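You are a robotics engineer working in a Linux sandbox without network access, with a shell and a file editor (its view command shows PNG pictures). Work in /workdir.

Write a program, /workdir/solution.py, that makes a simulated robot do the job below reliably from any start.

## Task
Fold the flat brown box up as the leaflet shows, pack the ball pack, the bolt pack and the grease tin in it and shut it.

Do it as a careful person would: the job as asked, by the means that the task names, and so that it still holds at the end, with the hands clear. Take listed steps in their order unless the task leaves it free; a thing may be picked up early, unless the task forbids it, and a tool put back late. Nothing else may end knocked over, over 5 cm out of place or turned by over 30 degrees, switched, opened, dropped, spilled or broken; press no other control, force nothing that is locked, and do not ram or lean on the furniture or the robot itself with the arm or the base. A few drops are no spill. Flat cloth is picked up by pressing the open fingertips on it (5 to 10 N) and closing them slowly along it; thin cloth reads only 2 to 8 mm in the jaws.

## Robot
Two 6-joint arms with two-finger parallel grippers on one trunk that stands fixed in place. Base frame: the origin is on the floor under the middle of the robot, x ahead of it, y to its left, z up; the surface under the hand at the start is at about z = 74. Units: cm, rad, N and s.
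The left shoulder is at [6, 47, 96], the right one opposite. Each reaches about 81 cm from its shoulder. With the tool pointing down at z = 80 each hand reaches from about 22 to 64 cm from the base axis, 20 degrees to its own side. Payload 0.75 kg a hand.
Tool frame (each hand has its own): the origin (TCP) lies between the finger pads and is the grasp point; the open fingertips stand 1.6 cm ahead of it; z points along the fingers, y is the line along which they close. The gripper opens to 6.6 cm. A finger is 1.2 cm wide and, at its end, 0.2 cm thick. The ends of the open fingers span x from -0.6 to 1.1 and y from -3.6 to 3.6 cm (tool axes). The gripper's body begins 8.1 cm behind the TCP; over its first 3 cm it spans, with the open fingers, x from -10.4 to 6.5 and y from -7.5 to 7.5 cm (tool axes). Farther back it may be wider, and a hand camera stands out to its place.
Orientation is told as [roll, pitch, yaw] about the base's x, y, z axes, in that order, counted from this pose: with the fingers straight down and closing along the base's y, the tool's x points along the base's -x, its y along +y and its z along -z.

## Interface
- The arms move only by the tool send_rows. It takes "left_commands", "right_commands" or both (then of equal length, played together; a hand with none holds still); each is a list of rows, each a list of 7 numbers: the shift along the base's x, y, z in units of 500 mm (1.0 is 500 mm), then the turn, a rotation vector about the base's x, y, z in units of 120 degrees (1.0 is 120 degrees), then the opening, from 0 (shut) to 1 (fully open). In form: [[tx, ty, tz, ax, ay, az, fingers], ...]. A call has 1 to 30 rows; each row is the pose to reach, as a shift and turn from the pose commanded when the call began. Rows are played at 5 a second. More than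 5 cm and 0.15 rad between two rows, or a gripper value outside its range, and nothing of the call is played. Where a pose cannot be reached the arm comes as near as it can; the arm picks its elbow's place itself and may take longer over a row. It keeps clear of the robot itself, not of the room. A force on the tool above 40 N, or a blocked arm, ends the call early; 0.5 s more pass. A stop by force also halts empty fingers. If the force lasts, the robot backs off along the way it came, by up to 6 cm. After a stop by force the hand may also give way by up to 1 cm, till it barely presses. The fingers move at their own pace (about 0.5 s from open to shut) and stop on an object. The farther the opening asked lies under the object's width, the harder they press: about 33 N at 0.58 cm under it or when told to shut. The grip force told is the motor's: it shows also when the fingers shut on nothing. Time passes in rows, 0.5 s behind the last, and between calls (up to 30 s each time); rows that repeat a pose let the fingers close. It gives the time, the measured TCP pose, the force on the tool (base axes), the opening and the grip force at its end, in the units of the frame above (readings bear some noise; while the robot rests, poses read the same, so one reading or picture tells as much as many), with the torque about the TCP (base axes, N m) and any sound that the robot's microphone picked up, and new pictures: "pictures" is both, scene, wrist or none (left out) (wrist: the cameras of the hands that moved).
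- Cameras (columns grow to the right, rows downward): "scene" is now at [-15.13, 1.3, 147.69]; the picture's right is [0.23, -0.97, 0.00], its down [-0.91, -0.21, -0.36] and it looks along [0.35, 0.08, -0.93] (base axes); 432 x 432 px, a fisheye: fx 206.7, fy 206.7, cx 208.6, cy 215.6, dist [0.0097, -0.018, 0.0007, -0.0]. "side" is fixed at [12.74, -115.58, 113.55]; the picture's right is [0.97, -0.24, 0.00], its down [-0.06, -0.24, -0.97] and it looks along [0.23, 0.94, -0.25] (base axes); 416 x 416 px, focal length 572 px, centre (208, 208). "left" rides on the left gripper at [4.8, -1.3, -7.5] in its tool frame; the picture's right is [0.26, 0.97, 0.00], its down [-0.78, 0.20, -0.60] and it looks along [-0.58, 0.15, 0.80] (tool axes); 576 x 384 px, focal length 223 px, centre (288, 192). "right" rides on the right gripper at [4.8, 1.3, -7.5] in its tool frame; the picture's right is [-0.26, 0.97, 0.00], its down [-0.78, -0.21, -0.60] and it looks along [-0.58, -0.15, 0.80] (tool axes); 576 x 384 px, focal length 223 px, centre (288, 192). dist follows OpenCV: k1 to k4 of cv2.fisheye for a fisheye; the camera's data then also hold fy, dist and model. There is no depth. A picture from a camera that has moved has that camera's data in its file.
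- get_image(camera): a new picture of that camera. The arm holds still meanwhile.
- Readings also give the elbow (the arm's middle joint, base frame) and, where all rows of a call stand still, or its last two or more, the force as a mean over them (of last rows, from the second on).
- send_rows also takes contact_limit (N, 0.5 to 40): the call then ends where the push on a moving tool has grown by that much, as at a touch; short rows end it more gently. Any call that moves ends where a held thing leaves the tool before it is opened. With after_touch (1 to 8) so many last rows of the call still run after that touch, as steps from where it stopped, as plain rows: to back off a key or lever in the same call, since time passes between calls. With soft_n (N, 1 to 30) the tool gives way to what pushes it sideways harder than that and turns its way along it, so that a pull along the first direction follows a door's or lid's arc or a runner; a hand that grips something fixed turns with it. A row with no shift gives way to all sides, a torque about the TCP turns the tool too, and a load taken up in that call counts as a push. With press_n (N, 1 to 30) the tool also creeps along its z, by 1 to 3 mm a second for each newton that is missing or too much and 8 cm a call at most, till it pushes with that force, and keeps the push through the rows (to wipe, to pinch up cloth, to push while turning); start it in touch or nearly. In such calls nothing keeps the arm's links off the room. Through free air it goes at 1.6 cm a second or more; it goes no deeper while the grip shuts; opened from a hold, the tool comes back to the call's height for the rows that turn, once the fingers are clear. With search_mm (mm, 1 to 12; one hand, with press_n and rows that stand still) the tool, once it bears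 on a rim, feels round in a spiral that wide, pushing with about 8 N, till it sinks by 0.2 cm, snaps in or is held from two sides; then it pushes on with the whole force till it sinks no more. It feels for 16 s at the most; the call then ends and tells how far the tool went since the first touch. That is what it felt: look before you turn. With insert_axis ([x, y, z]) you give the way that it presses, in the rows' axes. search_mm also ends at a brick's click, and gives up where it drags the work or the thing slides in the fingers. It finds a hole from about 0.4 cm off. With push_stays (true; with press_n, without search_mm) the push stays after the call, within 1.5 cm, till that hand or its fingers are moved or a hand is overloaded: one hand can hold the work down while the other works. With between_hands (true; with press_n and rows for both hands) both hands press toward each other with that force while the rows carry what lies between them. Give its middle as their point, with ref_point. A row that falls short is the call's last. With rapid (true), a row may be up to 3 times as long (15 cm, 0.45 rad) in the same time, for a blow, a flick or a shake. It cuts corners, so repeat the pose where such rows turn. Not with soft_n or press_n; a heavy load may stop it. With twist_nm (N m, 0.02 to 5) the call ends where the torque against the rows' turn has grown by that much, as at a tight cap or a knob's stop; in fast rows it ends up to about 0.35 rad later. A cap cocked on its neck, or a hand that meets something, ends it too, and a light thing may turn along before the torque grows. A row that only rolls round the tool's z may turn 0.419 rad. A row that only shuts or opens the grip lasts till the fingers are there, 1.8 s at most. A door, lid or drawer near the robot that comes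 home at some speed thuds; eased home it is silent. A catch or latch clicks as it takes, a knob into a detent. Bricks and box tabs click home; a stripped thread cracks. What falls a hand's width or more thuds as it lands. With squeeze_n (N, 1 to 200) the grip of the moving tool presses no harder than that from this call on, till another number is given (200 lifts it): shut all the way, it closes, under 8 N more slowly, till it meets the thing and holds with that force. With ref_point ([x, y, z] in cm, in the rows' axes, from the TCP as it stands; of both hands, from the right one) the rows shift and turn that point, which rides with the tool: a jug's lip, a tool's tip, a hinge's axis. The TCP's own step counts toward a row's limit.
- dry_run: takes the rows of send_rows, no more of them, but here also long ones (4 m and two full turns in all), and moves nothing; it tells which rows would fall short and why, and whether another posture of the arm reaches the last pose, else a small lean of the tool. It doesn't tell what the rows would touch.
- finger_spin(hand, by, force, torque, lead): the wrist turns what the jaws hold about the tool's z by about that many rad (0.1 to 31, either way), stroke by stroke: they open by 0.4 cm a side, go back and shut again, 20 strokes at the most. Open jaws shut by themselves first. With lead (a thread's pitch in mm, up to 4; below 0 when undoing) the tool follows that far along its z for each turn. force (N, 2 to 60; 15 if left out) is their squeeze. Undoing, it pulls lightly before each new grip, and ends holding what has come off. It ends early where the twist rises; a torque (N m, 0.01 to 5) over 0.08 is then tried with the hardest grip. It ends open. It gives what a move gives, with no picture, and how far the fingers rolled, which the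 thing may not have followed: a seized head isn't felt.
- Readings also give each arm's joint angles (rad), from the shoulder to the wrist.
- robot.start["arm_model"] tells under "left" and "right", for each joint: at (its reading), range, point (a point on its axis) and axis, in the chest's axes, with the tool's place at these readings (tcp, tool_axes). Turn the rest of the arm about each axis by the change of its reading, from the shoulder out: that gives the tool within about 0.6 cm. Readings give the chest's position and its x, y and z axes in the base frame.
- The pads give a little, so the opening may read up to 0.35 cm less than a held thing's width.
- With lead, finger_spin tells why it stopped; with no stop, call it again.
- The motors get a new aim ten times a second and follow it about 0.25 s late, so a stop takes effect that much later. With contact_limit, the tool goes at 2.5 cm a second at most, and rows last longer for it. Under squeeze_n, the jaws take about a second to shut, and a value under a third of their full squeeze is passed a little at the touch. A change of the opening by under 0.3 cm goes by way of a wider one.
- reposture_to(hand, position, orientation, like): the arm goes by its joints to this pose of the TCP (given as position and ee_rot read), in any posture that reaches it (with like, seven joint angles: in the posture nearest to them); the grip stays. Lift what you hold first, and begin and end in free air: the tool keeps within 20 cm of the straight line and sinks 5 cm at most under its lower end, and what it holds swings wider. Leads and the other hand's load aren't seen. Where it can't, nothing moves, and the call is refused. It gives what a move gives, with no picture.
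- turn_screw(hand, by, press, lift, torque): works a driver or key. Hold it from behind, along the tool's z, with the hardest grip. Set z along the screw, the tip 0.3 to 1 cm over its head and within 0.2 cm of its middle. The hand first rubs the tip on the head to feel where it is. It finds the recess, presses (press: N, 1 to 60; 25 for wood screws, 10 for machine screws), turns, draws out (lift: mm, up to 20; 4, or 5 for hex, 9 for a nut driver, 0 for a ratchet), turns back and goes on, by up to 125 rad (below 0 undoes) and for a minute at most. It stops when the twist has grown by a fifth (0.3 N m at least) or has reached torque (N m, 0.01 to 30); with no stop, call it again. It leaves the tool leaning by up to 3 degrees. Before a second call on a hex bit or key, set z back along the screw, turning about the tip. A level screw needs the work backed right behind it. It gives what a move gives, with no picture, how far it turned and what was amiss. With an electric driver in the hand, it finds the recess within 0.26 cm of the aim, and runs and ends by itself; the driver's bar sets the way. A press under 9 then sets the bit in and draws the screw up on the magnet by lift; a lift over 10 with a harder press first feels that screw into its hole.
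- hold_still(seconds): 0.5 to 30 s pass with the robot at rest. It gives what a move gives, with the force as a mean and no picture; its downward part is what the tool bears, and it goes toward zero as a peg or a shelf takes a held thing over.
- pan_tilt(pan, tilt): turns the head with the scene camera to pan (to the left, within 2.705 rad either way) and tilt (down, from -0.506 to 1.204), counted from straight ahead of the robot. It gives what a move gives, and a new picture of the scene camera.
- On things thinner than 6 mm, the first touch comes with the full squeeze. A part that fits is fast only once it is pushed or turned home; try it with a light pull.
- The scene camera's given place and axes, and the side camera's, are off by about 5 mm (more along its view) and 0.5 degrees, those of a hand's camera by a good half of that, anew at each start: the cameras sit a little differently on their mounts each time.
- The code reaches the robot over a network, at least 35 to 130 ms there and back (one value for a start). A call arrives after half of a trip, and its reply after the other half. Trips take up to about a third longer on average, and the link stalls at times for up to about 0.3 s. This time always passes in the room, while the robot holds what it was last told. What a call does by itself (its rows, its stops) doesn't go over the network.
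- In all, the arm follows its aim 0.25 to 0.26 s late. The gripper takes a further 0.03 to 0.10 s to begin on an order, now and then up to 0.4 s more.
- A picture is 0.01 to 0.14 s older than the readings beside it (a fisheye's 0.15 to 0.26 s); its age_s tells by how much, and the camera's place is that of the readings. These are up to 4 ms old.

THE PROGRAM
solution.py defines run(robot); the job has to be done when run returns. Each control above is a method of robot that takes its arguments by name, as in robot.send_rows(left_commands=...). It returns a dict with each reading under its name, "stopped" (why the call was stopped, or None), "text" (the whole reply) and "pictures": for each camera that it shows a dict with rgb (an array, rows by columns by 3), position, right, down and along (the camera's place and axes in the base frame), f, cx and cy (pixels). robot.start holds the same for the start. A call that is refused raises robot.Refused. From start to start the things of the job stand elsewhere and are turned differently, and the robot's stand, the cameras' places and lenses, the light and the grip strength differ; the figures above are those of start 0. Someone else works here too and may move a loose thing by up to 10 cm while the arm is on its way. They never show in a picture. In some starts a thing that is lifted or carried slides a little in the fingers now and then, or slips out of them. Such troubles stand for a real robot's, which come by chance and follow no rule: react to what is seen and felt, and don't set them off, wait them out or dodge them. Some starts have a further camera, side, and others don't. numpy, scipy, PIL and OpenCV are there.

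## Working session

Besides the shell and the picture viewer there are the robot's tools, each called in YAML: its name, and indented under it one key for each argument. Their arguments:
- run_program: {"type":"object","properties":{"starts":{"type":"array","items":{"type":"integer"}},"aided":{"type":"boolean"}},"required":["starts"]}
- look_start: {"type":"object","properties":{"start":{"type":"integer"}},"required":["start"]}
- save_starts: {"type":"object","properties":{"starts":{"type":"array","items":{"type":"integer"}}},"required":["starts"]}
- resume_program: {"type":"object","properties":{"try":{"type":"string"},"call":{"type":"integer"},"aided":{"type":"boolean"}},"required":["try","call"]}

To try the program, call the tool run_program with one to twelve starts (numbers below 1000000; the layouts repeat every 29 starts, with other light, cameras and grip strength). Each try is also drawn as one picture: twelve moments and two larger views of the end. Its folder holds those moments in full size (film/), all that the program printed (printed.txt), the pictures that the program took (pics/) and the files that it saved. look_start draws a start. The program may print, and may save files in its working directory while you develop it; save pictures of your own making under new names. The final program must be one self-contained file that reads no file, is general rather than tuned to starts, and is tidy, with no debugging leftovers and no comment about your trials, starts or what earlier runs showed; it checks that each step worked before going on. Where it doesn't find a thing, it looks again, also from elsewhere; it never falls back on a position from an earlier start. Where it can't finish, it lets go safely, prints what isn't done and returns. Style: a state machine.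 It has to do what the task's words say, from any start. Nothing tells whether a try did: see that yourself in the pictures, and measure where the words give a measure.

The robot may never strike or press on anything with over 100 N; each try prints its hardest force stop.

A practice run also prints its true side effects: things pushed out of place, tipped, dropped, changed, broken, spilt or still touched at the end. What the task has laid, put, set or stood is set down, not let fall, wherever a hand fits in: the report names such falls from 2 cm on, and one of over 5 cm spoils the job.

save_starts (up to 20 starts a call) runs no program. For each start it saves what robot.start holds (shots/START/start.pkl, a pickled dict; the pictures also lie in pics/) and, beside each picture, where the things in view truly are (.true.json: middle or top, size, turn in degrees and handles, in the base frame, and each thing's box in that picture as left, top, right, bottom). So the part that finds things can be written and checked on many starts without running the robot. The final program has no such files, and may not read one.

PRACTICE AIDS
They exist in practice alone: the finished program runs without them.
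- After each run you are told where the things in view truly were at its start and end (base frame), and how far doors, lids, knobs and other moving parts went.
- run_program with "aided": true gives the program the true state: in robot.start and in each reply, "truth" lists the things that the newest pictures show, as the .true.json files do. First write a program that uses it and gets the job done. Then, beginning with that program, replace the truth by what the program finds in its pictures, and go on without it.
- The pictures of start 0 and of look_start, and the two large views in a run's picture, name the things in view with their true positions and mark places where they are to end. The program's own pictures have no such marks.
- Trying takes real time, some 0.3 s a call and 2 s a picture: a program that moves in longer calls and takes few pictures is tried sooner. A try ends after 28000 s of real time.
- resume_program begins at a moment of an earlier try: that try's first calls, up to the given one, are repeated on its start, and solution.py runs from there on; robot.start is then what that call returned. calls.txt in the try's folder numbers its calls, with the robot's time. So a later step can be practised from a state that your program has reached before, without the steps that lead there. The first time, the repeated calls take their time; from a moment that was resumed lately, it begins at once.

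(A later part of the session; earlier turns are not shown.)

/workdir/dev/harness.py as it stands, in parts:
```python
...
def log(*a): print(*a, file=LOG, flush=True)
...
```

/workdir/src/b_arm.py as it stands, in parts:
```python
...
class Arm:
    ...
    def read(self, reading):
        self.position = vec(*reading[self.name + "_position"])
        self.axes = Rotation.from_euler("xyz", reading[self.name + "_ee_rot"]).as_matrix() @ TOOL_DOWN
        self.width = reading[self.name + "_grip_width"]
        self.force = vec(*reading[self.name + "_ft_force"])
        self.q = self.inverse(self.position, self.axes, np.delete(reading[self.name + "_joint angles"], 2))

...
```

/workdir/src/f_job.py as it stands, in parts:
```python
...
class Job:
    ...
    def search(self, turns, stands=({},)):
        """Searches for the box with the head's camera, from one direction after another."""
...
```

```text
truly, at the end (base frame, cm): flat brown box middle [38.7, -3.7, 74.1], turned -174.0 degrees; ball pack middle [35.4, -1.0, 75.3], turned -84.0 degrees; flat brown box inside top [38.7, -3.8, 74.3], turned -174.0 degrees; bolt pack middle [41.5, 0.0, 75.3], turned -84.0 degrees; grease tin middle [38.9, -6.9, 75.3], turned -41.0 degrees; flat brown box wall top middle [37.8, 4.1, 79.5], turned to 88.9 degrees (shut 90.0, open 0.0); flat brown box front wall middle [37.8, 4.5, 76.8], turned to 89.5 degrees (shut 90.0, open 0.0); flat brown box left front ear middle [43.5, 4.7, 76.8], turned to 89.6 degrees (shut 90.0, open 0.0); flat brown box inner wall middle [37.9, 3.7, 76.9], turned to 90.3 degrees (shut 90.0, open 0.0); flat brown box lid flap middle [37.9, 3.4, 76.6], turned to 88.2 degrees (shut 90.0, open 0.0); flat brown box right back ear middle [33.8, -12.1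, 76.8], turned to 90.0 degrees (shut 90.0, open 0.0); flat brown box right front ear middle [32.1, 3.5, 76.8], turned to 89.6 degrees (shut 90.0, open 0.0); flat brown box back wall middle [39.6, -11.8, 76.8], turned to 90.5 degrees (shut 90.0, open 0.0); flat brown box left back ear middle [45.2, -10.8, 76.8], turned to 90.0 degrees (shut 90.0, open 0.0); flat brown box lid middle [38.7, -4.1, 79.1], turned to 92.0 degrees (shut 90.0, open 0.0); flat brown box left lid wing middle [46.9, -3.0, 77.1], turned to 88.1 degrees (shut 90.0, open 0.0)
truly, parts that move: flat brown box back wall turns from 90 (shut) to 0 (open) degrees: -0 at the start, -0.8 to 90.5 on the way, 90.5 at the end; flat brown box left back ear turns from 90 (shut) to 0 (open) degrees: 0 at the start, -67.1 to 145.9 on the way, 90 at the end; flat brown box left side turns from 90 (shut) to 0 (open) degrees: -0 at the start, -0 to 158.2 on the way, 89.9 at the end; flat brown box lid turns from 90 (shut) to 0 (open) degrees: 0 at the start, -0.9 to 92 on the way, 92 at the end; flat brown box inner wall turns from 90 (shut) to 0 (open) degrees: -0 at the start, -0 to 109.1 on the way, 90.3 at the end; flat brown box right back ear turns from 90 (shut) to 0 (open) degrees: 0 at the start, -56.3 to 144.8 on the way, 90 at the end; flat brown box left lid wing turns from 90 (shut) to 0 (open) degrees: 0 at the start, 0 to 116.4 on the way, 88.1 at the end; flat brown box right front ear turns from 90 (shut) to 0 (open) degrees: -0 at the start, -56.3 to 144.5 on the way, 89.6 at the end
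The box is folded, packed and shut.

start 60: the program ran to its end; ended at 812 s after 441 calls; force stops 0; side effects: none; picture: runs/067_start60/film.png
truly, at the start (base frame, cm): flat brown box middle [40.1, -5.7, 74.1], turned -174.0 degrees; ball pack middle [46.1, 25.3, 75.0], turned -84.0 degrees; flat brown box inside top [40.1, -5.9, 74.3], turned -174.0 degrees; bolt pack middle [58.5, 23.0, 75.0], turned -61.0 degrees; grease tin middle [33.4, 19.6, 75.0], turned -3.0 degrees; flat brown box right side middle [28.9, -6.8, 74.1], turned to -0.0 degrees (shut 90.0, open 0.0); flat brown box right front ear middle [27.8, 3.9, 74.1], turned to -0.0 degrees (shut 90.0, open 0.0); flat brown box right back ear middle [30.0, -17.5, 74.1], turned to 0.0 degrees (shut 90.0, open 0.0); flat brown box front wall middle [39.1, 5.1, 74.1], turned to -0.0 degrees (shut 90.0, open 0.0); flat brown box wall top middle [38.8, 8.1, 74.1], turned to -0.0 degrees (shut 90.0, open 0.0); flat brown box inner wall middle [38.5, 11.0, 74.1], turned to -0.0 degrees (shut 90.0, open 0.0); flat brown box back wall middle [41.2, -16.5, 74.1], turned to -0.0 degrees (shut 90.0, open 0.0); flat brown box left side middle [51.4, -4.6, 74.1], turned to -0.0 degrees (shut 90.0, open 0.0); flat brown box left front ear middle [50.3, 6.1, 74.1], turned to -0.0 degrees (shut 90.0, open 0.0); flat brown box right lid wing middle [32.1, -28.1, 74.1], turned to 0.0 degrees (shut 90.0, open 0.0); flat brown box left back ear middle [52.4, -15.3, 74.1], turned to 0.0 degrees (shut 90.0, open 0.0)
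truly, at the end (base frame, cm): flat brown box middle [38.1, -3.6, 74.1], turned -175.0 degrees; ball pack middle [35.0, -0.7, 75.3], turned -86.0 degrees; flat brown box inside top [38.1, -3.8, 74.3], turned -175.0 degrees; bolt pack middle [41.1, -0.6, 75.3], turned -86.0 degrees; grease tin middle [38.3, -7.1, 75.3], turned 0.0 degrees; flat brown box wall top middle [37.5, 4.2, 79.5], turned to 88.9 degrees (shut 90.0, open 0.0); flat brown box front wall middle [37.5, 4.5, 76.8], turned to 89.5 degrees (shut 90.0, open 0.0); flat brown box inner wall middle [37.5, 3.8, 76.9], turned to 90.3 degrees (shut 90.0, open 0.0); flat brown box left front ear middle [43.2, 4.7, 76.8], turned to 89.6 degrees (shut 90.0, open 0.0); flat brown box right back ear middle [33.0, -11.9, 76.8], turned to 90.0 degrees (shut 90.0, open 0.0); flat brown box back wall middle [38.8, -11.7, 76.8], turned to 90.5 degrees (shut 90.0, open 0.0); flat brown box right front ear middle [31.8, 3.7, 76.8], turned to 89.6 degrees (shut 90.0, open 0.0); flat brown box lid flap middle [37.6, 3.5, 76.6], turned to 88.2 degrees (shut 90.0, open 0.0); flat brown box left back ear middle [44.5, -10.9, 76.8], turned to 90.0 degrees (shut 90.0, open 0.0); flat brown box lid middle [38.2, -4.1, 79.1], turned to 92.0 degrees (shut 90.0, open 0.0); flat brown box right lid wing middle [29.9, -4.5, 77.1], turned to 88.0 degrees (shut 90.0, open 0.0)
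truly, parts that move: flat brown box right side turns from 90 (shut) to 0 (open) degrees: -0 at the start, -0 to 153.1 on the way, 89.7 at the end; flat brown box right front ear turns from 90 (shut) to 0 (open) degrees: -0 at the start, -53 to 144.8 on the way, 89.6 at the end; flat brown box right back ear turns from 90 (shut) to 0 (open) degrees: 0 at the start, -53 to 145 on the way, 90 at the end; flat brown box front wall turns from 90 (shut) to 0 (open) degrees: -0 at the start, -0.3 to 90.5 on the way, 89.5 at the end; flat brown box wall top turns from 90 (shut) to 0 (open) degrees: -0 at the start, -0.4 to 97.5 on the way, 88.9 at the end; flat brown box inner wall turns from 90 (shut) to 0 (open) degrees: -0 at the start, -0 to 108.5 on the way, 90.3 at the end; flat brown box back wall turns from 90 (shut) to 0 (open) degrees: -0 at the start, -0.9 to 90.5 on the way, 90.5 at the end; flat brown box left side turns from 90 (shut) to 0 (open) degrees: -0 at the start, -0 to 158.5 on the way, 90 at the end
The box is folded, packed and shut.

start 65: the program ran to its end; ended at 911 s after 514 calls; force stops 0; side effects: none; picture: runs/067_start65/film.png
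truly, at the start (base frame, cm): flat brown box middle [44.0, -11.6, 74.1], turned -177.0 degrees; ball pack middle [36.9, 14.0, 75.0], turned -167.0 degrees; flat brown box inside top [44.0, -11.7, 74.3], turned -177.0 degrees; bolt pack middle [49.2, 21.2, 75.0], turned 132.0 degrees; grease tin middle [59.3, 20.9, 75.0], turned 164.0 degrees; flat brown box right side middle [32.7, -12.1, 74.1], turned to 0.0 degrees (shut 90.0, open 0.0); flat brown box inner wall middle [43.1, 5.2, 74.1], turned to -0.0 degrees (shut 90.0, open 0.0); flat brown box right front ear middle [32.1, -1.4, 74.1], turned to -0.0 degrees (shut 90.0, open 0.0); flat brown box wall top middle [43.3, 2.2, 74.1], turned to -0.0 degrees (shut 90.0, open 0.0); flat brown box right back ear middle [33.2, -22.9, 74.1], turned to 0.0 degrees (shut 90.0, open 0.0); flat brown box front wall middle [43.4, -0.8, 74.1], turned to -0.0 degrees (shut 90.0, open 0.0); flat brown box back wall middle [44.5, -22.4, 74.1], turned to -0.0 degrees (shut 90.0, open 0.0); flat brown box left side middle [55.3, -11.0, 74.1], turned to -0.0 degrees (shut 90.0, open 0.0); flat brown box left front ear middle [54.7, -0.3, 74.1], turned to -0.0 degrees (shut 90.0, open 0.0); flat brown box right lid wing middle [34.8, -33.5, 74.1], turned to 0.0 degrees (shut 90.0, open 0.0); flat brown box lid middle [45.0, -32.7, 74.1], turned to 0.0 degrees (shut 90.0, open 0.0)
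truly, at the end (base frame, cm): flat brown box middle [38.5, -3.4, 74.1], turned -176.0 degrees; ball pack middle [35.2, -0.6, 75.3], turned 94.0 degrees; flat brown box inside top [38.5, -3.5, 74.3], turned -176.0 degrees; bolt pack middle [41.3, -0.5, 75.3], turned 95.0 degrees; grease tin middle [38.7, -6.6, 75.3], turned 123.0 degrees; flat brown box wall top middle [37.9, 4.5, 79.5], turned to 89.3 degrees (shut 90.0, open 0.0); flat brown box front wall middle [37.9, 4.8, 76.8], turned to 89.5 degrees (shut 90.0, open 0.0); flat brown box inner wall middle [37.9, 4.1, 76.8], turned to 89.9 degrees (shut 90.0, open 0.0); flat brown box left front ear middle [43.6, 4.9, 76.8], turned to 89.6 degrees (shut 90.0, open 0.0); flat brown box right front ear middle [32.2, 4.0, 76.8], turned to 89.6 degrees (shut 90.0, open 0.0); flat brown box back wall middle [39.1, -11.5, 76.8], turned to 90.5 degrees (shut 90.0, open 0.0); flat brown box right back ear middle [33.4, -11.6, 76.8], turned to 90.0 degrees (shut 90.0, open 0.0); flat brown box lid flap middle [38.0, 3.7, 76.6], turned to 88.2 degrees (shut 90.0, open 0.0); flat brown box left back ear middle [44.8, -10.7, 76.8], turned to 90.0 degrees (shut 90.0, open 0.0); flat brown box lid middle [38.5, -3.8, 79.1], turned to 92.0 degrees (shut 90.0, open 0.0); flat brown box right lid wing middle [30.3, -4.2, 77.1], turned to 88.0 degrees (shut 90.0, open 0.0)
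truly, parts that move: flat brown box right side turns from 90 (shut) to 0 (open) degrees: 0 at the start, -0.1 to 152 on the way, 89.5 at the end; flat brown box inner wall turns from 90 (shut) to 0 (open) degrees: -0 at the start, -0 to 109.1 on the way, 89.9 at the end; flat brown box right front ear turns from 90 (shut) to 0 (open) degrees: -0 at the start, -49.2 to 144.9 on the way, 89.6 at the end; flat brown box wall top turns from 90 (shut) to 0 (open) degrees: -0 at the start, -0.3 to 98.3 on the way, 89.3 at the end; flat brown box right back ear turns from 90 (shut) to 0 (open) degrees: 0 at the start, -49.1 to 144.8 on the way, 90 at the end; flat brown box front wall turns from 90 (shut) to 0 (open) degrees: -0 at the start, -1.6 to 90.5 on the way, 89.5 at the end; flat brown box back wall turns from 90 (shut) to 0 (open) degrees: -0 at the start, -1.2 to 90.5 on the way, 90.5 at the end; flat brown box left side turns from 90 (shut) to 0 (open) degrees: -0 at the start, -0 to 157.6 on the way, 89.7 at the end
Trouble in 'fold the flap': the flap can't be pried up
The box is folded, packed and shut.

start 67: the program ran to its end; ended at 823 s after 441 calls; force stops 0; side effects: none; picture: runs/067_start67/film.png
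truly, at the start (base frame, cm): flat brown box middle [38.0, -3.5, 74.1], turned 160.0 degrees; ball pack middle [28.5, 35.3, 75.0], turned 146.0 degrees; flat brown box inside top [37.9, -3.6, 74.3], turned 160.0 degrees; bolt pack middle [51.1, 26.3, 75.0], turned 105.0 degrees; grease tin middle [29.0, 19.8, 75.0], turned -34.0 degrees; flat brown box right side middle [27.3, 0.4, 74.1], turned to -0.0 degrees (shut 90.0, open 0.0); flat brown box right front ear middle [31.0, 10.5, 74.1], turned to -0.0 degrees (shut 90.0, open 0.0); flat brown box right back ear middle [23.7, -9.7, 74.1], turned to 0.0 degrees (shut 90.0, open 0.0); flat brown box front wall middle [41.7, 6.7, 74.1], turned to -0.0 degrees (shut 90.0, open 0.0); flat brown box back wall middle [34.3, -13.6, 74.1], turned to -0.0 degrees (shut 90.0, open 0.0); flat brown box wall top middle [42.7, 9.5, 74.1], turned to -0.0 degrees (shut 90.0, open 0.0); flat brown box inner wall middle [43.7, 12.3, 74.1], turned to -0.0 degrees (shut 90.0, open 0.0); flat brown box left side middle [48.6, -7.3, 74.1], turned to -0.0 degrees (shut 90.0, open 0.0); flat brown box right lid wing middle [21.0, -20.1, 74.1], turned to 0.0 degrees (shut 90.0, open 0.0); flat brown box left front ear middle [52.3, 2.8, 74.1], turned to -0.0 degrees (shut 90.0, open 0.0); flat brown box lid middle [30.8, -23.3, 74.1], turned to 0.0 degrees (shut 90.0, open 0.0)
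truly, at the end (base frame, cm): flat brown box middle [38.3, -3.7, 74.1], turned -174.0 degrees; ball pack middle [34.9, -0.9, 75.3], turned 96.0 degrees; flat brown box inside top [38.3, -3.9, 74.3], turned -174.0 degrees; bolt pack middle [41.1, -0.8, 75.3], turned 95.0 degrees; grease tin middle [38.4, -7.2, 75.3], turned -29.0 degrees; flat brown box wall top middle [37.4, 4.1, 79.5], turned to 88.2 degrees (shut 90.0, open 0.0); flat brown box front wall middle [37.4, 4.4, 76.8], turned to 89.5 degrees (shut 90.0, open 0.0); flat brown box left front ear middle [43.1, 4.7, 76.8], turned to 89.6 degrees (shut 90.0, open 0.0); flat brown box inner wall middle [37.5, 3.7, 76.9], turned to 91.1 degrees (shut 90.0, open 0.0); flat brown box right back ear middle [33.5, -12.1, 76.8], turned to 90.4 degrees (shut 90.0, open 0.0); flat brown box back wall middle [39.2, -11.8, 76.8], turned to 90.5 degrees (shut 90.0, open 0.0); flat brown box lid flap middle [37.5, 3.4, 76.6], turned to 88.3 degrees (shut 90.0, open 0.0); flat brown box right front ear middle [31.7, 3.5, 76.8], turned to 89.6 degrees (shut 90.0, open 0.0); flat brown box left back ear middle [44.9, -10.8, 76.8], turned to 90.3 degrees (shut 90.0, open 0.0); stapler arm middle [68.5, -39.1, 78.1], turned to -0.0 degrees (shut 0.0, open 9.0); flat brown box lid middle [38.4, -4.2, 79.1], turned to 92.0 degrees (shut 90.0, open 0.0)
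truly, parts that move: flat brown box right side turns from 90 (shut) to 0 (open) degrees: -0 at the start, -0 to 152.5 on the way, 89.5 at the end; flat brown box right front ear turns from 90 (shut) to 0 (open) degrees: -0 at the start, -50.8 to 144.8 on the way, 89.6 at the end; flat brown box right back ear turns from 90 (shut) to 0 (open) degrees: 0 at the start, -50.7 to 144.2 on the way, 90.4 at the end; flat brown box front wall turns from 90 (shut) to 0 (open) degrees: -0 at the start, -0.2 to 90.5 on the way, 89.5 at the end; flat brown box back wall turns from 90 (shut) to 0 (open) degrees: -0 at the start, -0.5 to 90.5 on the way, 90.5 at the end; flat brown box wall top turns from 90 (shut) to 0 (open) degrees: -0 at the start, -0.4 to 97.3 on the way, 88.2 at the end; flat brown box inner wall turns from 90 (shut) to 0 (open) degrees: -0 at the start, -0 to 109.7 on the way, 91.1 at the end; flat brown box left side turns from 90 (shut) to 0 (open) degrees: -0 at the start, -0 to 156.4 on the way, 89.5 at the end
The box is folded, packed and shut.

start 69: the program ran to its end; ended at 760 s after 419 calls; force stops 0; side effects: none; picture: runs/067_start69/film.png
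truly, at the start (base frame, cm): flat brown box middle [44.0, -6.0, 74.1], turned -174.0 degrees; ball pack middle [57.8, 28.0, 75.0], turned -75.0 degrees; flat brown box inside top [44.1, -6.2, 74.3], turned -174.0 degrees; bolt pack middle [31.4, 25.0, 75.0], turned -135.0 degrees; grease tin middle [44.9, 22.2, 75.0], turned -136.0 degrees; flat brown box right side middle [32.8, -7.2, 74.1], turned to -0.0 degrees (shut 90.0, open 0.0); flat brown box right back ear middle [33.9, -17.9, 74.1], turned to 0.0 degrees (shut 90.0, open 0.0); flat brown box right front ear middle [31.7, 3.5, 74.1], turned to -0.0 degrees (shut 90.0, open 0.0); flat brown box back wall middle [45.2, -16.8, 74.1], turned to -0.0 degrees (shut 90.0, open 0.0); flat brown box front wall middle [42.9, 4.8, 74.1], turned to -0.0 degrees (shut 90.0, open 0.0); flat brown box wall top middle [42.6, 7.7, 74.1], turned to -0.0 degrees (shut 90.0, open 0.0); flat brown box right lid wing middle [36.1, -28.4, 74.1], turned to 0.0 degrees (shut 90.0, open 0.0); flat brown box inner wall middle [42.3, 10.7, 74.1], turned to -0.0 degrees (shut 90.0, open 0.0); masking tape middle [72.0, 29.0, 75.2], turned -90.0 degrees; flat brown box left side middle [55.3, -4.8, 74.1], turned to -0.0 degrees (shut 90.0, open 0.0); flat brown box lid middle [46.3, -27.0, 74.1], turned to 0.0 degrees (shut 90.0, open 0.0)
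truly, at the end (base frame, cm): flat brown box middle [38.2, -3.7, 74.1], turned -174.0 degrees; ball pack middle [35.0, -0.9, 75.3], turned -85.0 degrees; flat brown box inside top [38.2, -3.9, 74.3], turned -174.0 degrees; bolt pack middle [41.0, -0.5, 75.3], turned 95.0 degrees; grease tin middle [38.6, -7.1, 75.3], turned -131.0 degrees; flat brown box wall top middle [37.3, 4.1, 79.5], turned to 89.0 degrees (shut 90.0, open 0.0); flat brown box front wall middle [37.3, 4.4, 76.8], turned to 89.5 degrees (shut 90.0, open 0.0); flat brown box right back ear middle [33.3, -12.1, 76.8], turned to 90.0 degrees (shut 90.0, open 0.0); flat brown box left front ear middle [43.0, 4.7, 76.8], turned to 89.6 degrees (shut 90.0, open 0.0); flat brown box inner wall middle [37.4, 3.7, 76.8], turned to 90.2 degrees (shut 90.0, open 0.0); flat brown box back wall middle [39.1, -11.8, 76.8], turned to 90.5 degrees (shut 90.0, open 0.0); flat brown box lid flap middle [37.4, 3.4, 76.6], turned to 88.2 degrees (shut 90.0, open 0.0); flat brown box right front ear middle [31.6, 3.5, 76.8], turned to 89.6 degrees (shut 90.0, open 0.0); flat brown box left back ear middle [44.7, -10.9, 76.8], turned to 90.0 degrees (shut 90.0, open 0.0); flat brown box lid middle [38.2, -4.2, 79.1], turned to 92.0 degrees (shut 90.0, open 0.0); flat brown box right lid wing middle [30.0, -4.8, 77.1], turned to 88.0 degrees (shut 90.0, open 0.0)
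truly, parts that move: flat brown box right side turns from 90 (shut) to 0 (open) degrees: -0 at the start, -0 to 152.3 on the way, 89.5 at the end; flat brown box right back ear turns from 90 (shut) to 0 (open) degrees: 0 at the start, -50.2 to 144.9 on the way, 90 at the end; flat brown box right front ear turns from 90 (shut) to 0 (open) degrees: -0 at the start, -50.2 to 145.1 on the way, 89.6 at the end; flat brown box back wall turns from 90 (shut) to 0 (open) degrees: -0 at the start, -0.7 to 90.5 on the way, 90.5 at the end; flat brown box front wall turns from 90 (shut) to 0 (open) degrees: -0 at the start, -0.5 to 90.5 on the way, 89.5 at the end; flat brown box wall top turns from 90 (shut) to 0 (open) degrees: -0 at the start, -0.3 to 97.7 on the way, 89 at the end; flat brown box right lid wing turns from 90 (shut) to 0 (open) degrees: 0 at the start, 0 to 116.3 on the way, 88 at the end; flat brown box inner wall turns from 90 (shut) to 0 (open) degrees: -0 at the start, -0 to 109.4 on the way, 90.2 at the end
The box is folded, packed and shut.

start 70: the program ran to its end; ended at 780 s after 420 calls; force stops 0; side effects: none; picture: runs/067_start70/film.png
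truly, at the start (base frame, cm): flat brown box middle [43.5, -8.3, 74.1], turned 174.0 degrees; ball pack middle [31.2, 21.9, 75.0], turned -119.0 degrees; flat brown box inside top [43.5, -8.5, 74.3], turned 174.0 degrees; bolt pack middle [60.9, 26.4, 75.0], turned 112.0 degrees; grease tin middle [57.4, 13.7, 75.0], turned 44.0 degrees; flat brown box right side middle [32.3, -7.2, 74.1], turned to -0.0 degrees (shut 90.0, open 0.0); flat brown box right back ear middle [31.2, -17.9, 74.1], turned to 0.0 degrees (shut 90.0, open 0.0); flat brown box back wall middle [42.5, -19.1, 74.1], turned to -0.0 degrees (shut 90.0, open 0.0); flat brown box right front ear middle [33.3, 3.5, 74.1], turned to -0.0 degrees (shut 90.0, open 0.0); flat brown box front wall middle [44.6, 2.5, 74.1], turned to -0.0 degrees (shut 90.0, open 0.0); flat brown box right lid wing middle [31.2, -28.7, 74.1], turned to 0.0 degrees (shut 90.0, open 0.0); flat brown box wall top middle [44.9, 5.5, 74.1], turned to -0.0 degrees (shut 90.0, open 0.0); flat brown box lid middle [41.5, -29.3, 74.1], turned to 0.0 degrees (shut 90.0, open 0.0); flat brown box left side middle [54.8, -9.4, 74.1], turned to -0.0 degrees (shut 90.0, open 0.0); flat brown box left back ear middle [53.7, -20.1, 74.1], turned to 0.0 degrees (shut 90.0, open 0.0); flat brown box inner wall middle [45.1, 8.4, 74.1], turned to -0.0 degrees (shut 90.0, open 0.0)
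truly, at the end (base frame, cm): flat brown box middle [38.7, -3.6, 74.1], turned -172.0 degrees; ball pack middle [35.5, -1.0, 75.3], turned -83.0 degrees; flat brown box inside top [38.7, -3.8, 74.3], turned -172.0 degrees; bolt pack middle [41.2, -0.2, 75.3], turned 98.0 degrees; grease tin middle [39.2, -6.7, 75.3], turned 6.0 degrees; flat brown box wall top middle [37.6, 4.1, 79.5], turned to 88.7 degrees (shut 90.0, open 0.0); flat brown box front wall middle [37.5, 4.5, 76.8], turned to 89.5 degrees (shut 90.0, open 0.0); flat brown box left front ear middle [43.2, 4.9, 76.8], turned to 89.6 degrees (shut 90.0, open 0.0); flat brown box right back ear middle [34.1, -12.2, 76.8], turned to 90.0 degrees (shut 90.0, open 0.0); flat brown box inner wall middle [37.6, 3.8, 76.9], turned to 90.5 degrees (shut 90.0, open 0.0); flat brown box back wall middle [39.8, -11.7, 76.8], turned to 90.4 degrees (shut 90.0, open 0.0); flat brown box lid flap middle [37.7, 3.4, 76.6], turned to 88.2 degrees (shut 90.0, open 0.0); flat brown box right front ear middle [31.9, 3.3, 76.8], turned to 89.6 degrees (shut 90.0, open 0.0); flat brown box left back ear middle [45.4, -10.6, 76.8], turned to 90.0 degrees (shut 90.0, open 0.0); flat brown box lid middle [38.7, -4.1, 79.1], turned to 92.0 degrees (shut 90.0, open 0.0); flat brown box right lid wing middle [30.5, -5.0, 77.1], turned to 88.0 degrees (shut 90.0, open 0.0)
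truly, parts that move: flat brown box right side turns from 90 (shut) to 0 (open) degrees: -0 at the start, -0 to 152.8 on the way, 89.5 at the end; flat brown box right back ear turns from 90 (shut) to 0 (open) degrees: 0 at the start, -52 to 145.1 on the way, 90 at the end; flat brown box back wall turns from 90 (shut) to 0 (open) degrees: -0 at the start, -1.4 to 90.5 on the way, 90.4 at the end; flat brown box right front ear turns from 90 (shut) to 0 (open) degrees: -0 at the start, -52 to 144.7 on the way, 89.6 at the end; flat brown box front wall turns from 90 (shut) to 0 (open) degrees: -0 at the start, -1.1 to 90.5 on the way, 89.5 at the end; flat brown box right lid wing turns from 90 (shut) to 0 (open) degrees: 0 at the start, 0 to 116.1 on the way, 88 at the end; flat brown box wall top turns from 90 (shut) to 0 (open) degrees: -0 at the start, -0.6 to 96.7 on the way, 88.7 at the end; flat brown box lid turns from 90 (shut) to 0 (open) degrees: 0 at the start, -1 to 92 on the way, 92 at the end
The box is folded, packed and shut.

start 80: the program ran to its end; ended at 799 s after 440 calls; force stops 0; side effects: none; picture: runs/067_start80/film.png
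truly, at the start (base frame, cm): flat brown box middle [46.8, -5.4, 74.1], turned -178.0 degrees; ball pack middle [41.3, 23.2, 75.0], turned -84.0 degrees; flat brown box inside top [46.8, -5.6, 74.3], turned -178.0 degrees; bolt pack middle [65.8, 18.9, 75.0], turned -9.0 degrees; grease tin middle [56.1, 26.3, 75.0], turned 86.0 degrees; flat brown box right side middle [35.5, -5.8, 74.1], turned to -0.0 degrees (shut 90.0, open 0.0); flat brown box right front ear middle [35.1, 4.9, 74.1], turned to -0.0 degrees (shut 90.0, open 0.0); flat brown box inner wall middle [46.2, 11.4, 74.1], turned to -0.0 degrees (shut 90.0, open 0.0); flat brown box right back ear middle [36.0, -16.6, 74.1], turned to 0.0 degrees (shut 90.0, open 0.0); flat brown box wall top middle [46.3, 8.4, 74.1], turned to -0.0 degrees (shut 90.0, open 0.0); flat brown box front wall middle [46.4, 5.4, 74.1], turned to -0.0 degrees (shut 90.0, open 0.0); flat brown box back wall middle [47.3, -16.2, 74.1], turned to -0.0 degrees (shut 90.0, open 0.0); flat brown box right lid wing middle [37.4, -27.2, 74.1], turned to 0.0 degrees (shut 90.0, open 0.0); flat brown box left front ear middle [57.7, 5.8, 74.1], turned to -0.0 degrees (shut 90.0, open 0.0); flat brown box lid middle [47.6, -26.5, 74.1], turned to 0.0 degrees (shut 90.0, open 0.0); flat brown box left side middle [58.2, -5.0, 74.1], turned to -0.0 degrees (shut 90.0, open 0.0)
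truly, at the end (base frame, cm): flat brown box middle [37.8, -3.9, 74.1], turned -173.0 degrees; ball pack middle [34.7, -1.4, 75.3], turned -84.0 degrees; flat brown box inside top [37.9, -4.1, 74.3], turned -173.0 degrees; bolt pack middle [40.8, -0.9, 75.3], turned -83.0 degrees; grease tin middle [38.2, -7.7, 75.3], turned 93.0 degrees; flat brown box wall top middle [36.9, 3.9, 79.5], turned to 89.1 degrees (shut 90.0, open 0.0); flat brown box front wall middle [36.9, 4.2, 76.8], turned to 89.5 degrees (shut 90.0, open 0.0); flat brown box right back ear middle [33.0, -12.4, 76.8], turned to 90.0 degrees (shut 90.0, open 0.0); flat brown box back wall middle [38.8, -12.0, 76.8], turned to 90.4 degrees (shut 90.0, open 0.0); flat brown box left front ear middle [42.6, 4.5, 76.8], turned to 89.6 degrees (shut 90.0, open 0.0); flat brown box inner wall middle [37.0, 3.5, 76.8], turned to 90.2 degrees (shut 90.0, open 0.0); flat brown box lid flap middle [37.0, 3.2, 76.6], turned to 88.2 degrees (shut 90.0, open 0.0); flat brown box right front ear middle [31.3, 3.2, 76.8], turned to 89.6 degrees (shut 90.0, open 0.0); flat brown box left back ear middle [44.4, -11.0, 76.8], turned to 90.0 degrees (shut 90.0, open 0.0); flat brown box lid middle [37.9, -4.4, 79.1], turned to 92.0 degrees (shut 90.0, open 0.0); flat brown box right lid wing middle [29.7, -5.1, 77.1], turned to 88.0 degrees (shut 90.0, open 0.0)
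truly, parts that move: flat brown box right side turns from 90 (shut) to 0 (open) degrees: -0 at the start, -1.7 to 152.8 on the way, 89.6 at the end; flat brown box right front ear turns from 90 (shut) to 0 (open) degrees: -0 at the start, -52 to 144.4 on the way, 89.6 at the end; flat brown box inner wall turns from 90 (shut) to 0 (open) degrees: -0 at the start, -0 to 109.4 on the way, 90.2 at the end; flat brown box right back ear turns from 90 (shut) to 0 (open) degrees: 0 at the start, -52 to 144.7 on the way, 90 at the end; flat brown box wall top turns from 90 (shut) to 0 (open) degrees: -0 at the start, -0.2 to 97.4 on the way, 89.1 at the end; flat brown box front wall turns from 90 (shut) to 0 (open) degrees: -0 at the start, -0.6 to 90.5 on the way, 89.5 at the end; flat brown box back wall turns from 90 (shut) to 0 (open) degrees: -0 at the start, -0.9 to 90.5 on the way, 90.4 at the end; flat brown box right lid wing turns from 90 (shut) to 0 (open) degrees: 0 at the start, -1.3 to 116.4 on the way, 88 at the end
The box is folded, packed and shut.
```

```bash
cd /workdir && cp -r src /tmp/src_067; python3 - <<'EOF'
import glob,re
for d in sorted(glob.glob('/workdir/runs/06[157]_start*')):
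    cur=None;o={}
    for l in open(d+'/log.txt'):
        if l.startswith('== ') and 'TROUBLE' not in l: cur=re.sub(r' \d+ t=.*','',l[3:].strip())
        m=re.match(r'\d+ pry (\d+) \S+ -> (\S+)',l)
        if m: o.setdefault(cur,[]).append(('' if m[1]=='13' else '+')+'%.1f'%float(m[2]))
    print(d[14:],' | '.join(k.split()[-2][:1]+k.split()[-1][:2]+' '+' '.join(v) for k,v in o.items() if len(v)>2))
EOF
```

```text
061_start30 nsi 3.9 2.2 +1.9 | tfl 4.1 3.0 +2.5
061_start31 nwi 3.1 0.3 +0.3
061_start32 
061_start33 
061_start38 nsi 3.6 1.0 +1.8
061_start39 
061_start41 
061_start43 fsi 1.8 0.6 +0.8 | nsi 2.5 1.6 +1.9 | tfl 3.8 3.9 3.9 3.8 3.4 +2.8
061_start45 tfl 4.0 2.9 +2.4
061_start46 
061_start47 
061_start48 nsi 3.4 1.4 +1.6
065_start49 fwa 2.8 3.2 +2.3 | tfl 3.7 3.8 3.0 +2.4
065_start50 
065_start52 
065_start53 
065_start56 
067_start58 
067_start59 nsi 3.8 2.3 +2.0
067_start60 tfl 4.2 3.8 3.1 +2.6
067_start65 tfl 3.7 3.9 3.9 3.9 4.0 4.5 3.2 +2.4
067_start67 
067_start69 
067_start70 
067_start78 
067_start79 
067_start80 tfl 4.2 3.0 +2.5
067_start82 
067_start85 
```

```bash
cd /workdir && awk '/== fold the flap/{p=1} /== raise the lid/{p=0} p' runs/067_start65/log.txt | sed -E 's/ (FS|NS|FBE|NBE|FFE|NFE|FW|WT|IW|FWG|NWG)=[-0-9/]+//g' | grep -v favours | cut -c1-140 | awk 'NR<=24 || NR>=62' | head -62
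```

```text
== fold the flap 286 t=516
286 SLIDE [38.2 11.0]
286 SLID est[38.4 10.1] -0.6 T[39.1 10.3 74.2] 0
287 t=520 |r [3.36 -34.84 9.82] d[-0.14 0.03 -0.15] e0.2 F[-5 -2 1] w6.58
288 t=522 |l [-1.06 -19.99 2.00] d[-0.26 0.01 -0.08] e0.3 F[-4 6 3] w6.59
289 see left 1 est[38.5 10.1] -0.4 T[39.1 10.3 74.2] 0
290 t=524 |l [-0.96 -20.02 0.55] d[-0.16 -0.02 -0.04] e0.6 F[-2 0 21] w6.59
291 t=526 |r [3.39 -30.39 2.15] d[-0.11 0.08 -0.02] e0.4 F[-4 -3 2] w6.58
292 see right 1 est[38.5 10.0] -0.6 T[39.1 10.3 74.2] 0
293 t=528 |r [3.68 -29.67 0.94] d[0.18 0.21 -0.03] e1.4 F[-4 -18 6] w6.59 |l [-0.90 -19.91 0.53] d[-0.09 0.02 -0.05] e0.5 F[-2 9 25] w6.59
294 t=532 |r [2.23 -25.71 3.97] d[-1.27 3.43 0.62] e3.2 F[-1 -1 -3] w6.58
294 pry 13 0 -> 3.71
295 t=534 |r [3.50 -30.68 4.31] d[0.00 -0.01 -0.16] e0.4 F[4 2 -2] w6.58 |l [-0.79 -19.81 0.56] d[0.02 0.12 -0.03] e0.5 F[-2 2 24] w6.59
296 t=535 |r [3.46 -31.40 9.79] d[-0.04 -0.03 -0.17] e0.3 F[-0 -0 -3] w6.58
297 see right 1 est[38.4 10.3] 0.6 T[38.6 10.6 74.2] 1 flap=4/0
298 t=538 |r [3.61 -30.46 2.19] d[0.11 0.01 0.03] e0.6 F[-5 -3 1] w6.58
299 see right 1 est[38.3 10.4] 0.8 T[38.6 10.6 74.2] 1 flap=2/0
300 t=540 |r [3.52 -29.72 0.93] d[0.02 0.16 -0.04] e0.9 F[-5 -17 2] w6.59 |l [-0.99 -20.11 0.58] d[0.07 0.13 -0.01] e0.6 F[-1 9 22] w6.59
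301 t=544 |r [2.16 -25.58 3.98] d[-1.34 3.56 0.63] e2.6 F[-0 -1 -3] w6.58
301 pry 13 0 -> 3.86
302 t=546 |r [3.44 -30.57 4.57] d[-0.06 0.10 0.10] e0.1 F[5 3 -2] w6.58 |l [-0.89 -20.08 0.56] d[0.18 0.17 -0.03] e0.6 F[-3 6 22] w6.59
303 t=547 |r [3.46 -31.41 9.89] d[-0.04 -0.03 -0.07] e0.1 F[-0 -0 -3] w6.58
304 see right 1 est[38.1 10.5] 1.9 T[38.2 10.8 74.2] 3 flap=4/0
305 t=550 |r [3.55 -30.44 2.29] d[0.05 0.04 0.13] e0.1 F[-4 -2 1] w6.58
338 t=608 |r [3.55 -31.44 9.96] d[0.05 -0.06 -0.01] e0.3 F[-0 0 -3] w6.58
339 see right 1 est[36.2 11.7] 10.1 T[35.1 11.7 74.2] 13 flap=37/35
== TROUBLE fold the flap 339 the flap can't be pried up
340 t=610 |l [-1.88 -21.37 0.65] d[0.67 0.15 0.06] e0.5 F[-3 6 4] w6.59
341 t=611 |l [-2.17 -19.93 9.08] d[0.06 -0.14 0.08] e0.5 F[1 -3 -3] w6.59
342 t=613 |l [-3.46 -15.59 16.04] d[0.04 -0.09 0.04] e0.3 F[2 -7 -1] w6.59
343 t=615 |r [3.10 -31.62 10.15] d[0.12 0.01 0.20] e0.3 F[0 0 -2] w6.58
344 t=616 |r [2.98 -32.43 13.75] d[0.00 0.07 -0.08] e0.4 F[-1 0 -3] w6.58
345 t=617 |r [0.38 -36.05 15.94] d[0.08 0.04 -0.06] e0.5 F[7 2 -1] w6.58
346 t=620 |l [2.81 17.98 21.90] d[-0.16 -0.04 -0.10] e0.3 F[3 -4 -0] w6.59 |r [-9.03 -48.93 22.08] d[-0.07 0.00 0.08] e0.4 F[4 2 0] w6.58
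347 see scene 1 est[34.8 11.2] 12.9 T[35.0 11.5 74.1] 13 flap=38/35
347 search -> 1.0
348 t=625 |l [1.89 16.95 15.14] d[0.04 -0.07 0.14] e0.1 F[4 -4 -1] w6.59 |r [-4.10 -17.52 14.94] d[-0.07 0.03 -0.06] e0.2 F[-5 -4 -2] w6.58
350 see left 1 est[34.7 11.2] 12.8 T[35.0 11.5 74.1] 13 flap=37/35
350 see right 1 est[34.6 11.2] 12.9 T[35.0 11.5 74.1] 13 flap=37/35
== fold the flap 350 t=625
350 SLIDE [38.2 11.0]
351 t=629 |l [0.05 2.14 2.12] d[0.05 0.14 0.20] e0.1 F[-0 -1 3] w6.59 |r [0.12 -20.12 1.94] d[0.12 -0.12 0.07] e0.5 F[0 1 2] w6.58
353 see left 1 est[34.5 11.4] 12.9 T[35.0 11.5 74.1] 13 flap=36/35
353 see right 1 est[34.6 11.4] 12.9 T[35.0 11.5 74.1] 13 flap=36/35
354 t=631 |l [0.05 2.03 0.40] d[0.05 0.03 -0.01] e0.1 F[1 1 10] w6.58 |r [-0.06 -20.05 0.29] d[-0.06 -0.05 -0.08] e0.6 F[-4 -3 9] w6.57
355 t=633 |l [3.41 0.79 0.38] d[-0.44 -0.12 -0.03] e0.8 F[-7 5 10] w6.55 |r [-1.05 -20.84 0.26] d[0.01 -0.31 -0.11] e0.8 F[6 2 5] w6.58
356 t=635 |l [-0.05 2.16 8.18] d[0.01 0.03 -0.24] e0.2 F[0 -0 -4] w6.61 |r [-0.04 -19.82 8.32] d[0.01 0.06 -0.05] e0.5 F[0 0 -2] w6.58
359 see left 1 est[36.4 10.9] 6.1 T[37.0 11.0 74.1] 6 flap=35/34
359 see right 1 est[36.5 10.9] 6.1 T[37.0 11.0 74.1] 6 flap=35/34
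359 see scene 1 est[36.6 10.8] 6.1 T[37.0 11.0 74.1] 6 flap=35/34
360 t=638 |l [0.02 2.03 1.92] d[0.02 0.03 0.01] e0.3 F[-0 -1 3] w6.61 |r [0.01 -20.05 1.85] d[0.01 -0.05 -0.02] e0.3 F[1 2 1] w6.58
362 see left 1 est[36.5 10.9] 6.0 T[37.0 11.0 74.1] 6 flap=35/34
362 see right 1 est[36.5 10.9] 6.0 T[37.0 11.0 74.1] 6 flap=35/34
363 t=640 |l [-0.21 2.06 0.37] d[-0.21 0.06 -0.05] e0.7 F[-1 0 10] w6.56 |r [-0.03 -20.04 0.25] d[-0.03 -0.04 -0.12] e0.5 F[-2 -2 6] w6.59
364 t=642 |l [1.52 2.04 0.36] d[-0.34 -0.01 -0.06] e1.0 F[-7 4 9] w6.57 |r [-0.59 -19.92 0.26] d[-0.10 -0.09 -0.11] e0.5 F[6 4 5] w6.61
365 t=644 |l [-0.02 2.09 8.34] d[0.01 0.02 -0.08] e0.4 F[-0 -0 -3] w6.60 |r [-0.04 -19.80 8.41] d[0.05 0.12 0.04] e0.4 F[0 -1 -4] w6.61
368 see left 1 est[37.2 10.9] 2.7 T[37.7 11.0 74.1] 3 flap=35/34
368 see right 1 est[37.3 10.8] 2.7 T[37.7 11.0 74.1] 3 flap=35/34
368 see scene 1 est[37.3 10.8] 2.9 T[37.7 11.0 74.1] 3 flap=35/34
369 t=647 |l [-0.08 1.90 1.97] d[-0.08 -0.10 0.06] e0.3 F[-0 -1 2] w6.60 |r [-0.10 -20.07 1.94] d[-0.10 -0.07 0.07] e0.2 F[1 1 2] w6.61
371 see left 1 est[37.2 10.9] 2.8 T[37.7 11.0 74.1] 3 flap=35/34
371 see right 1 est[37.3 10.8] 2.7 T[37.7 11.0 74.1] 3 flap=35/34
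```

```bash
cd /workdir && cat > dev/pry3.py <<'EOF'
import glob,re,sys
for d in sorted(sum((glob.glob(f'/workdir/runs/{r}_start*') for r in sys.argv[2:]),[])):
    L=open(d+'/log.txt').read().split('\n'); cur=''; o=[]; first=''
    for i,l in enumerate(L):
        if l.startswith('== ') and 'TROUBLE' not in l: cur=l
        m=re.match(r'\d+ pry (\d+) \S+ -> (\S+)',l)
        if m and sys.argv[1] in cur:
            o.append(('' if m[1]=='13' else '+')+'%.1f'%float(m[2]))
            if not first:
                mv=[x for x in L[i-5:i] if '|r' in x][-2:]; see=[x for x in L[i-6:i] if ' see ' in x][-1]
                e=re.search(r'est\[(\S+) (\S+)\] (\S+) T\[(\S+) (\S+) ',see)
                first=' '.join(re.search(r'\|r \[.*?\] (d\[.*?\] e\S+ F\[.*?\])',x)[1] for x in mv)+' est-T %.1f %.1f'%(float(e[1])-float(e[4]),float(e[2])-float(e[5]))
    print(d[14:].replace('start',''),first,'|',*o)
EOF
python3 dev/pry3.py flap 061 065 067
```

```text
061_30 d[-0.08 0.27 0.03] e1.2 F[-7 -19 7] d[-1.60 3.71 0.61] e3.2 F[1 0 -4] est-T -0.5 0.0 | 4.1 3.0 +2.5
061_31 d[-0.05 0.18 0.09] e1.8 F[-5 -17 8] d[0.31 0.62 0.52] e2.9 F[-2 -16 4] est-T 0.1 -0.1 | 0.9 +2.0
061_32 d[-0.05 0.31 0.03] e0.9 F[-4 -19 5] d[0.29 0.99 0.78] e2.6 F[-3 -13 5] est-T 0.1 -0.2 | 1.3 +2.2
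061_33 d[0.02 0.21 -0.01] e0.9 F[-4 -20 7] d[0.36 1.34 1.32] e2.7 F[-2 -12 8] est-T -0.6 -0.5 | 1.9 +2.3
061_38 d[-0.13 0.20 0.04] e1.4 F[-5 -18 7] d[0.13 0.46 0.38] e2.3 F[-1 -15 3] est-T -0.2 -0.1 | 0.6 +1.9
061_39 d[0.12 0.16 0.06] e0.8 F[-5 -20 6] d[0.56 0.71 0.69] e2.8 F[-3 -16 5] est-T -0.2 -0.2 | 1.1 +2.3
061_41 d[-0.12 0.10 0.05] e1.2 F[-6 -19 8] d[0.24 0.38 0.36] e2.3 F[-2 -16 4] est-T -0.8 -0.1 | 0.6 +1.9
061_43 d[-0.22 0.34 0.04] e1.2 F[-2 -15 3] d[-1.46 3.51 0.45] e2.7 F[0 -1 -4] est-T -0.5 -0.5 | 3.8 3.9 3.9 3.8 3.4 +2.8
061_45 d[-0.19 0.09 0.01] e2.0 F[-5 -20 9] d[-1.70 3.53 0.56] e3.2 F[-0 0 -3] est-T 0.4 -0.2 | 4.0 2.9 +2.4
061_46 d[0.03 0.21 -0.02] e1.1 F[-3 -20 4] d[0.46 0.85 0.70] e2.5 F[-1 -14 4] est-T 0.0 -0.3 | 1.2 +2.0
061_47 d[-0.07 0.09 0.00] e1.5 F[-5 -21 8] d[0.20 0.14 0.15] e2.6 F[-5 -18 3] est-T 0.1 -0.2 | 0.3 +1.4
061_48 d[0.22 0.14 0.09] e1.6 F[-4 -19 6] d[0.53 0.85 0.93] e3.0 F[-2 -14 6] est-T 0.2 -0.2 | 1.4 +2.3
065_49 d[-0.06 0.36 0.01] e1.2 F[-3 -16 6] d[-1.57 3.35 0.39] e3.1 F[-0 -1 -3] est-T 0.0 -0.1 | 3.7 3.8 3.0 +2.4
065_50 d[-0.01 0.27 -0.05] e0.6 F[-5 -18 7] d[0.38 1.02 0.88] e2.2 F[-2 -14 6] est-T -0.4 -0.5 | 1.4 +2.3
065_52 d[-0.22 0.02 0.00] e1.6 F[-7 -20 10] d[0.10 0.19 0.13] e2.8 F[-3 -18 3] est-T 0.5 -0.4 | 0.2 +1.5
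065_53 d[-0.05 0.05 0.03] e1.2 F[-6 -22 10] d[0.33 0.58 0.70] e2.8 F[-3 -17 5] est-T 0.0 -0.5 | 1.0 +2.1
065_56 d[0.10 0.21 -0.08] e1.4 F[-8 -21 9] d[-0.40 2.87 0.71] e3.0 F[1 -5 -4] est-T 0.0 -0.4 | 3.0 +2.5
067_58 d[0.10 0.29 0.01] e1.5 F[-4 -19 12] d[0.43 0.58 0.40] e2.5 F[-3 -16 2] est-T -0.5 -0.2 | 0.8 +1.9
067_59 d[-0.11 0.09 0.09] e1.2 F[-4 -18 5] d[0.41 0.52 0.50] e3.0 F[-1 -16 4] est-T -0.3 0.0 | 0.8 +2.0
067_60 d[0.02 0.42 0.10] e2.0 F[-2 -17 5] d[-1.68 3.88 0.41] e3.4 F[-0 -0 -3] est-T 0.1 -0.1 | 4.2 3.8 3.1 +2.6
067_65 d[0.18 0.21 -0.03] e1.4 F[-4 -18 6] d[-1.27 3.43 0.62] e3.2 F[-1 -1 -3] est-T -0.6 -0.3 | 3.7 3.9 3.9 3.9 4.0 4.5 3.2 +2.4
067_67 d[-0.02 0.20 -0.07] e1.0 F[-4 -19 6] d[0.38 1.10 1.03] e2.7 F[-2 -14 7] est-T -0.2 0.0 | 1.6 +2.4
067_69 d[-0.11 0.11 -0.07] e0.9 F[-6 -21 7] d[0.31 0.88 0.78] e2.7 F[-4 -15 6] est-T -0.1 0.0 | 1.2 +2.0
067_70 d[-0.32 0.26 -0.01] e1.3 F[-5 -17 4] d[-0.05 0.46 0.13] e2.2 F[0 -15 2] est-T -0.9 -0.3 | 0.5 +1.1
067_78 d[-0.08 0.11 -0.05] e1.0 F[-7 -20 8] d[0.23 0.60 0.58] e2.4 F[-4 -17 5] est-T 0.1 -0.2 | 0.9 +2.2
067_79 d[-0.01 0.27 0.00] e1.7 F[-4 -17 8] d[0.26 0.76 0.56] e2.2 F[-1 -15 3] est-T -0.2 -0.5 | 1.0 +2.0
067_80 d[0.24 0.17 0.02] e1.8 F[-3 -18 8] d[-1.56 3.87 0.34] e3.1 F[-0 -1 -3] est-T 0.3 0.0 | 4.2 3.0 +2.5
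067_82 d[0.11 0.29 0.02] e1.5 F[-5 -19 9] d[0.40 0.71 0.55] e2.6 F[-0 -14 3] est-T 0.0 -0.3 | 1.0 +2.0
067_85 d[0.06 0.28 0.08] e1.3 F[-5 -18 8] d[0.34 0.69 0.62] e2.4 F[-2 -16 4] est-T -0.2 -0.2 | 1.0 +2.1
```

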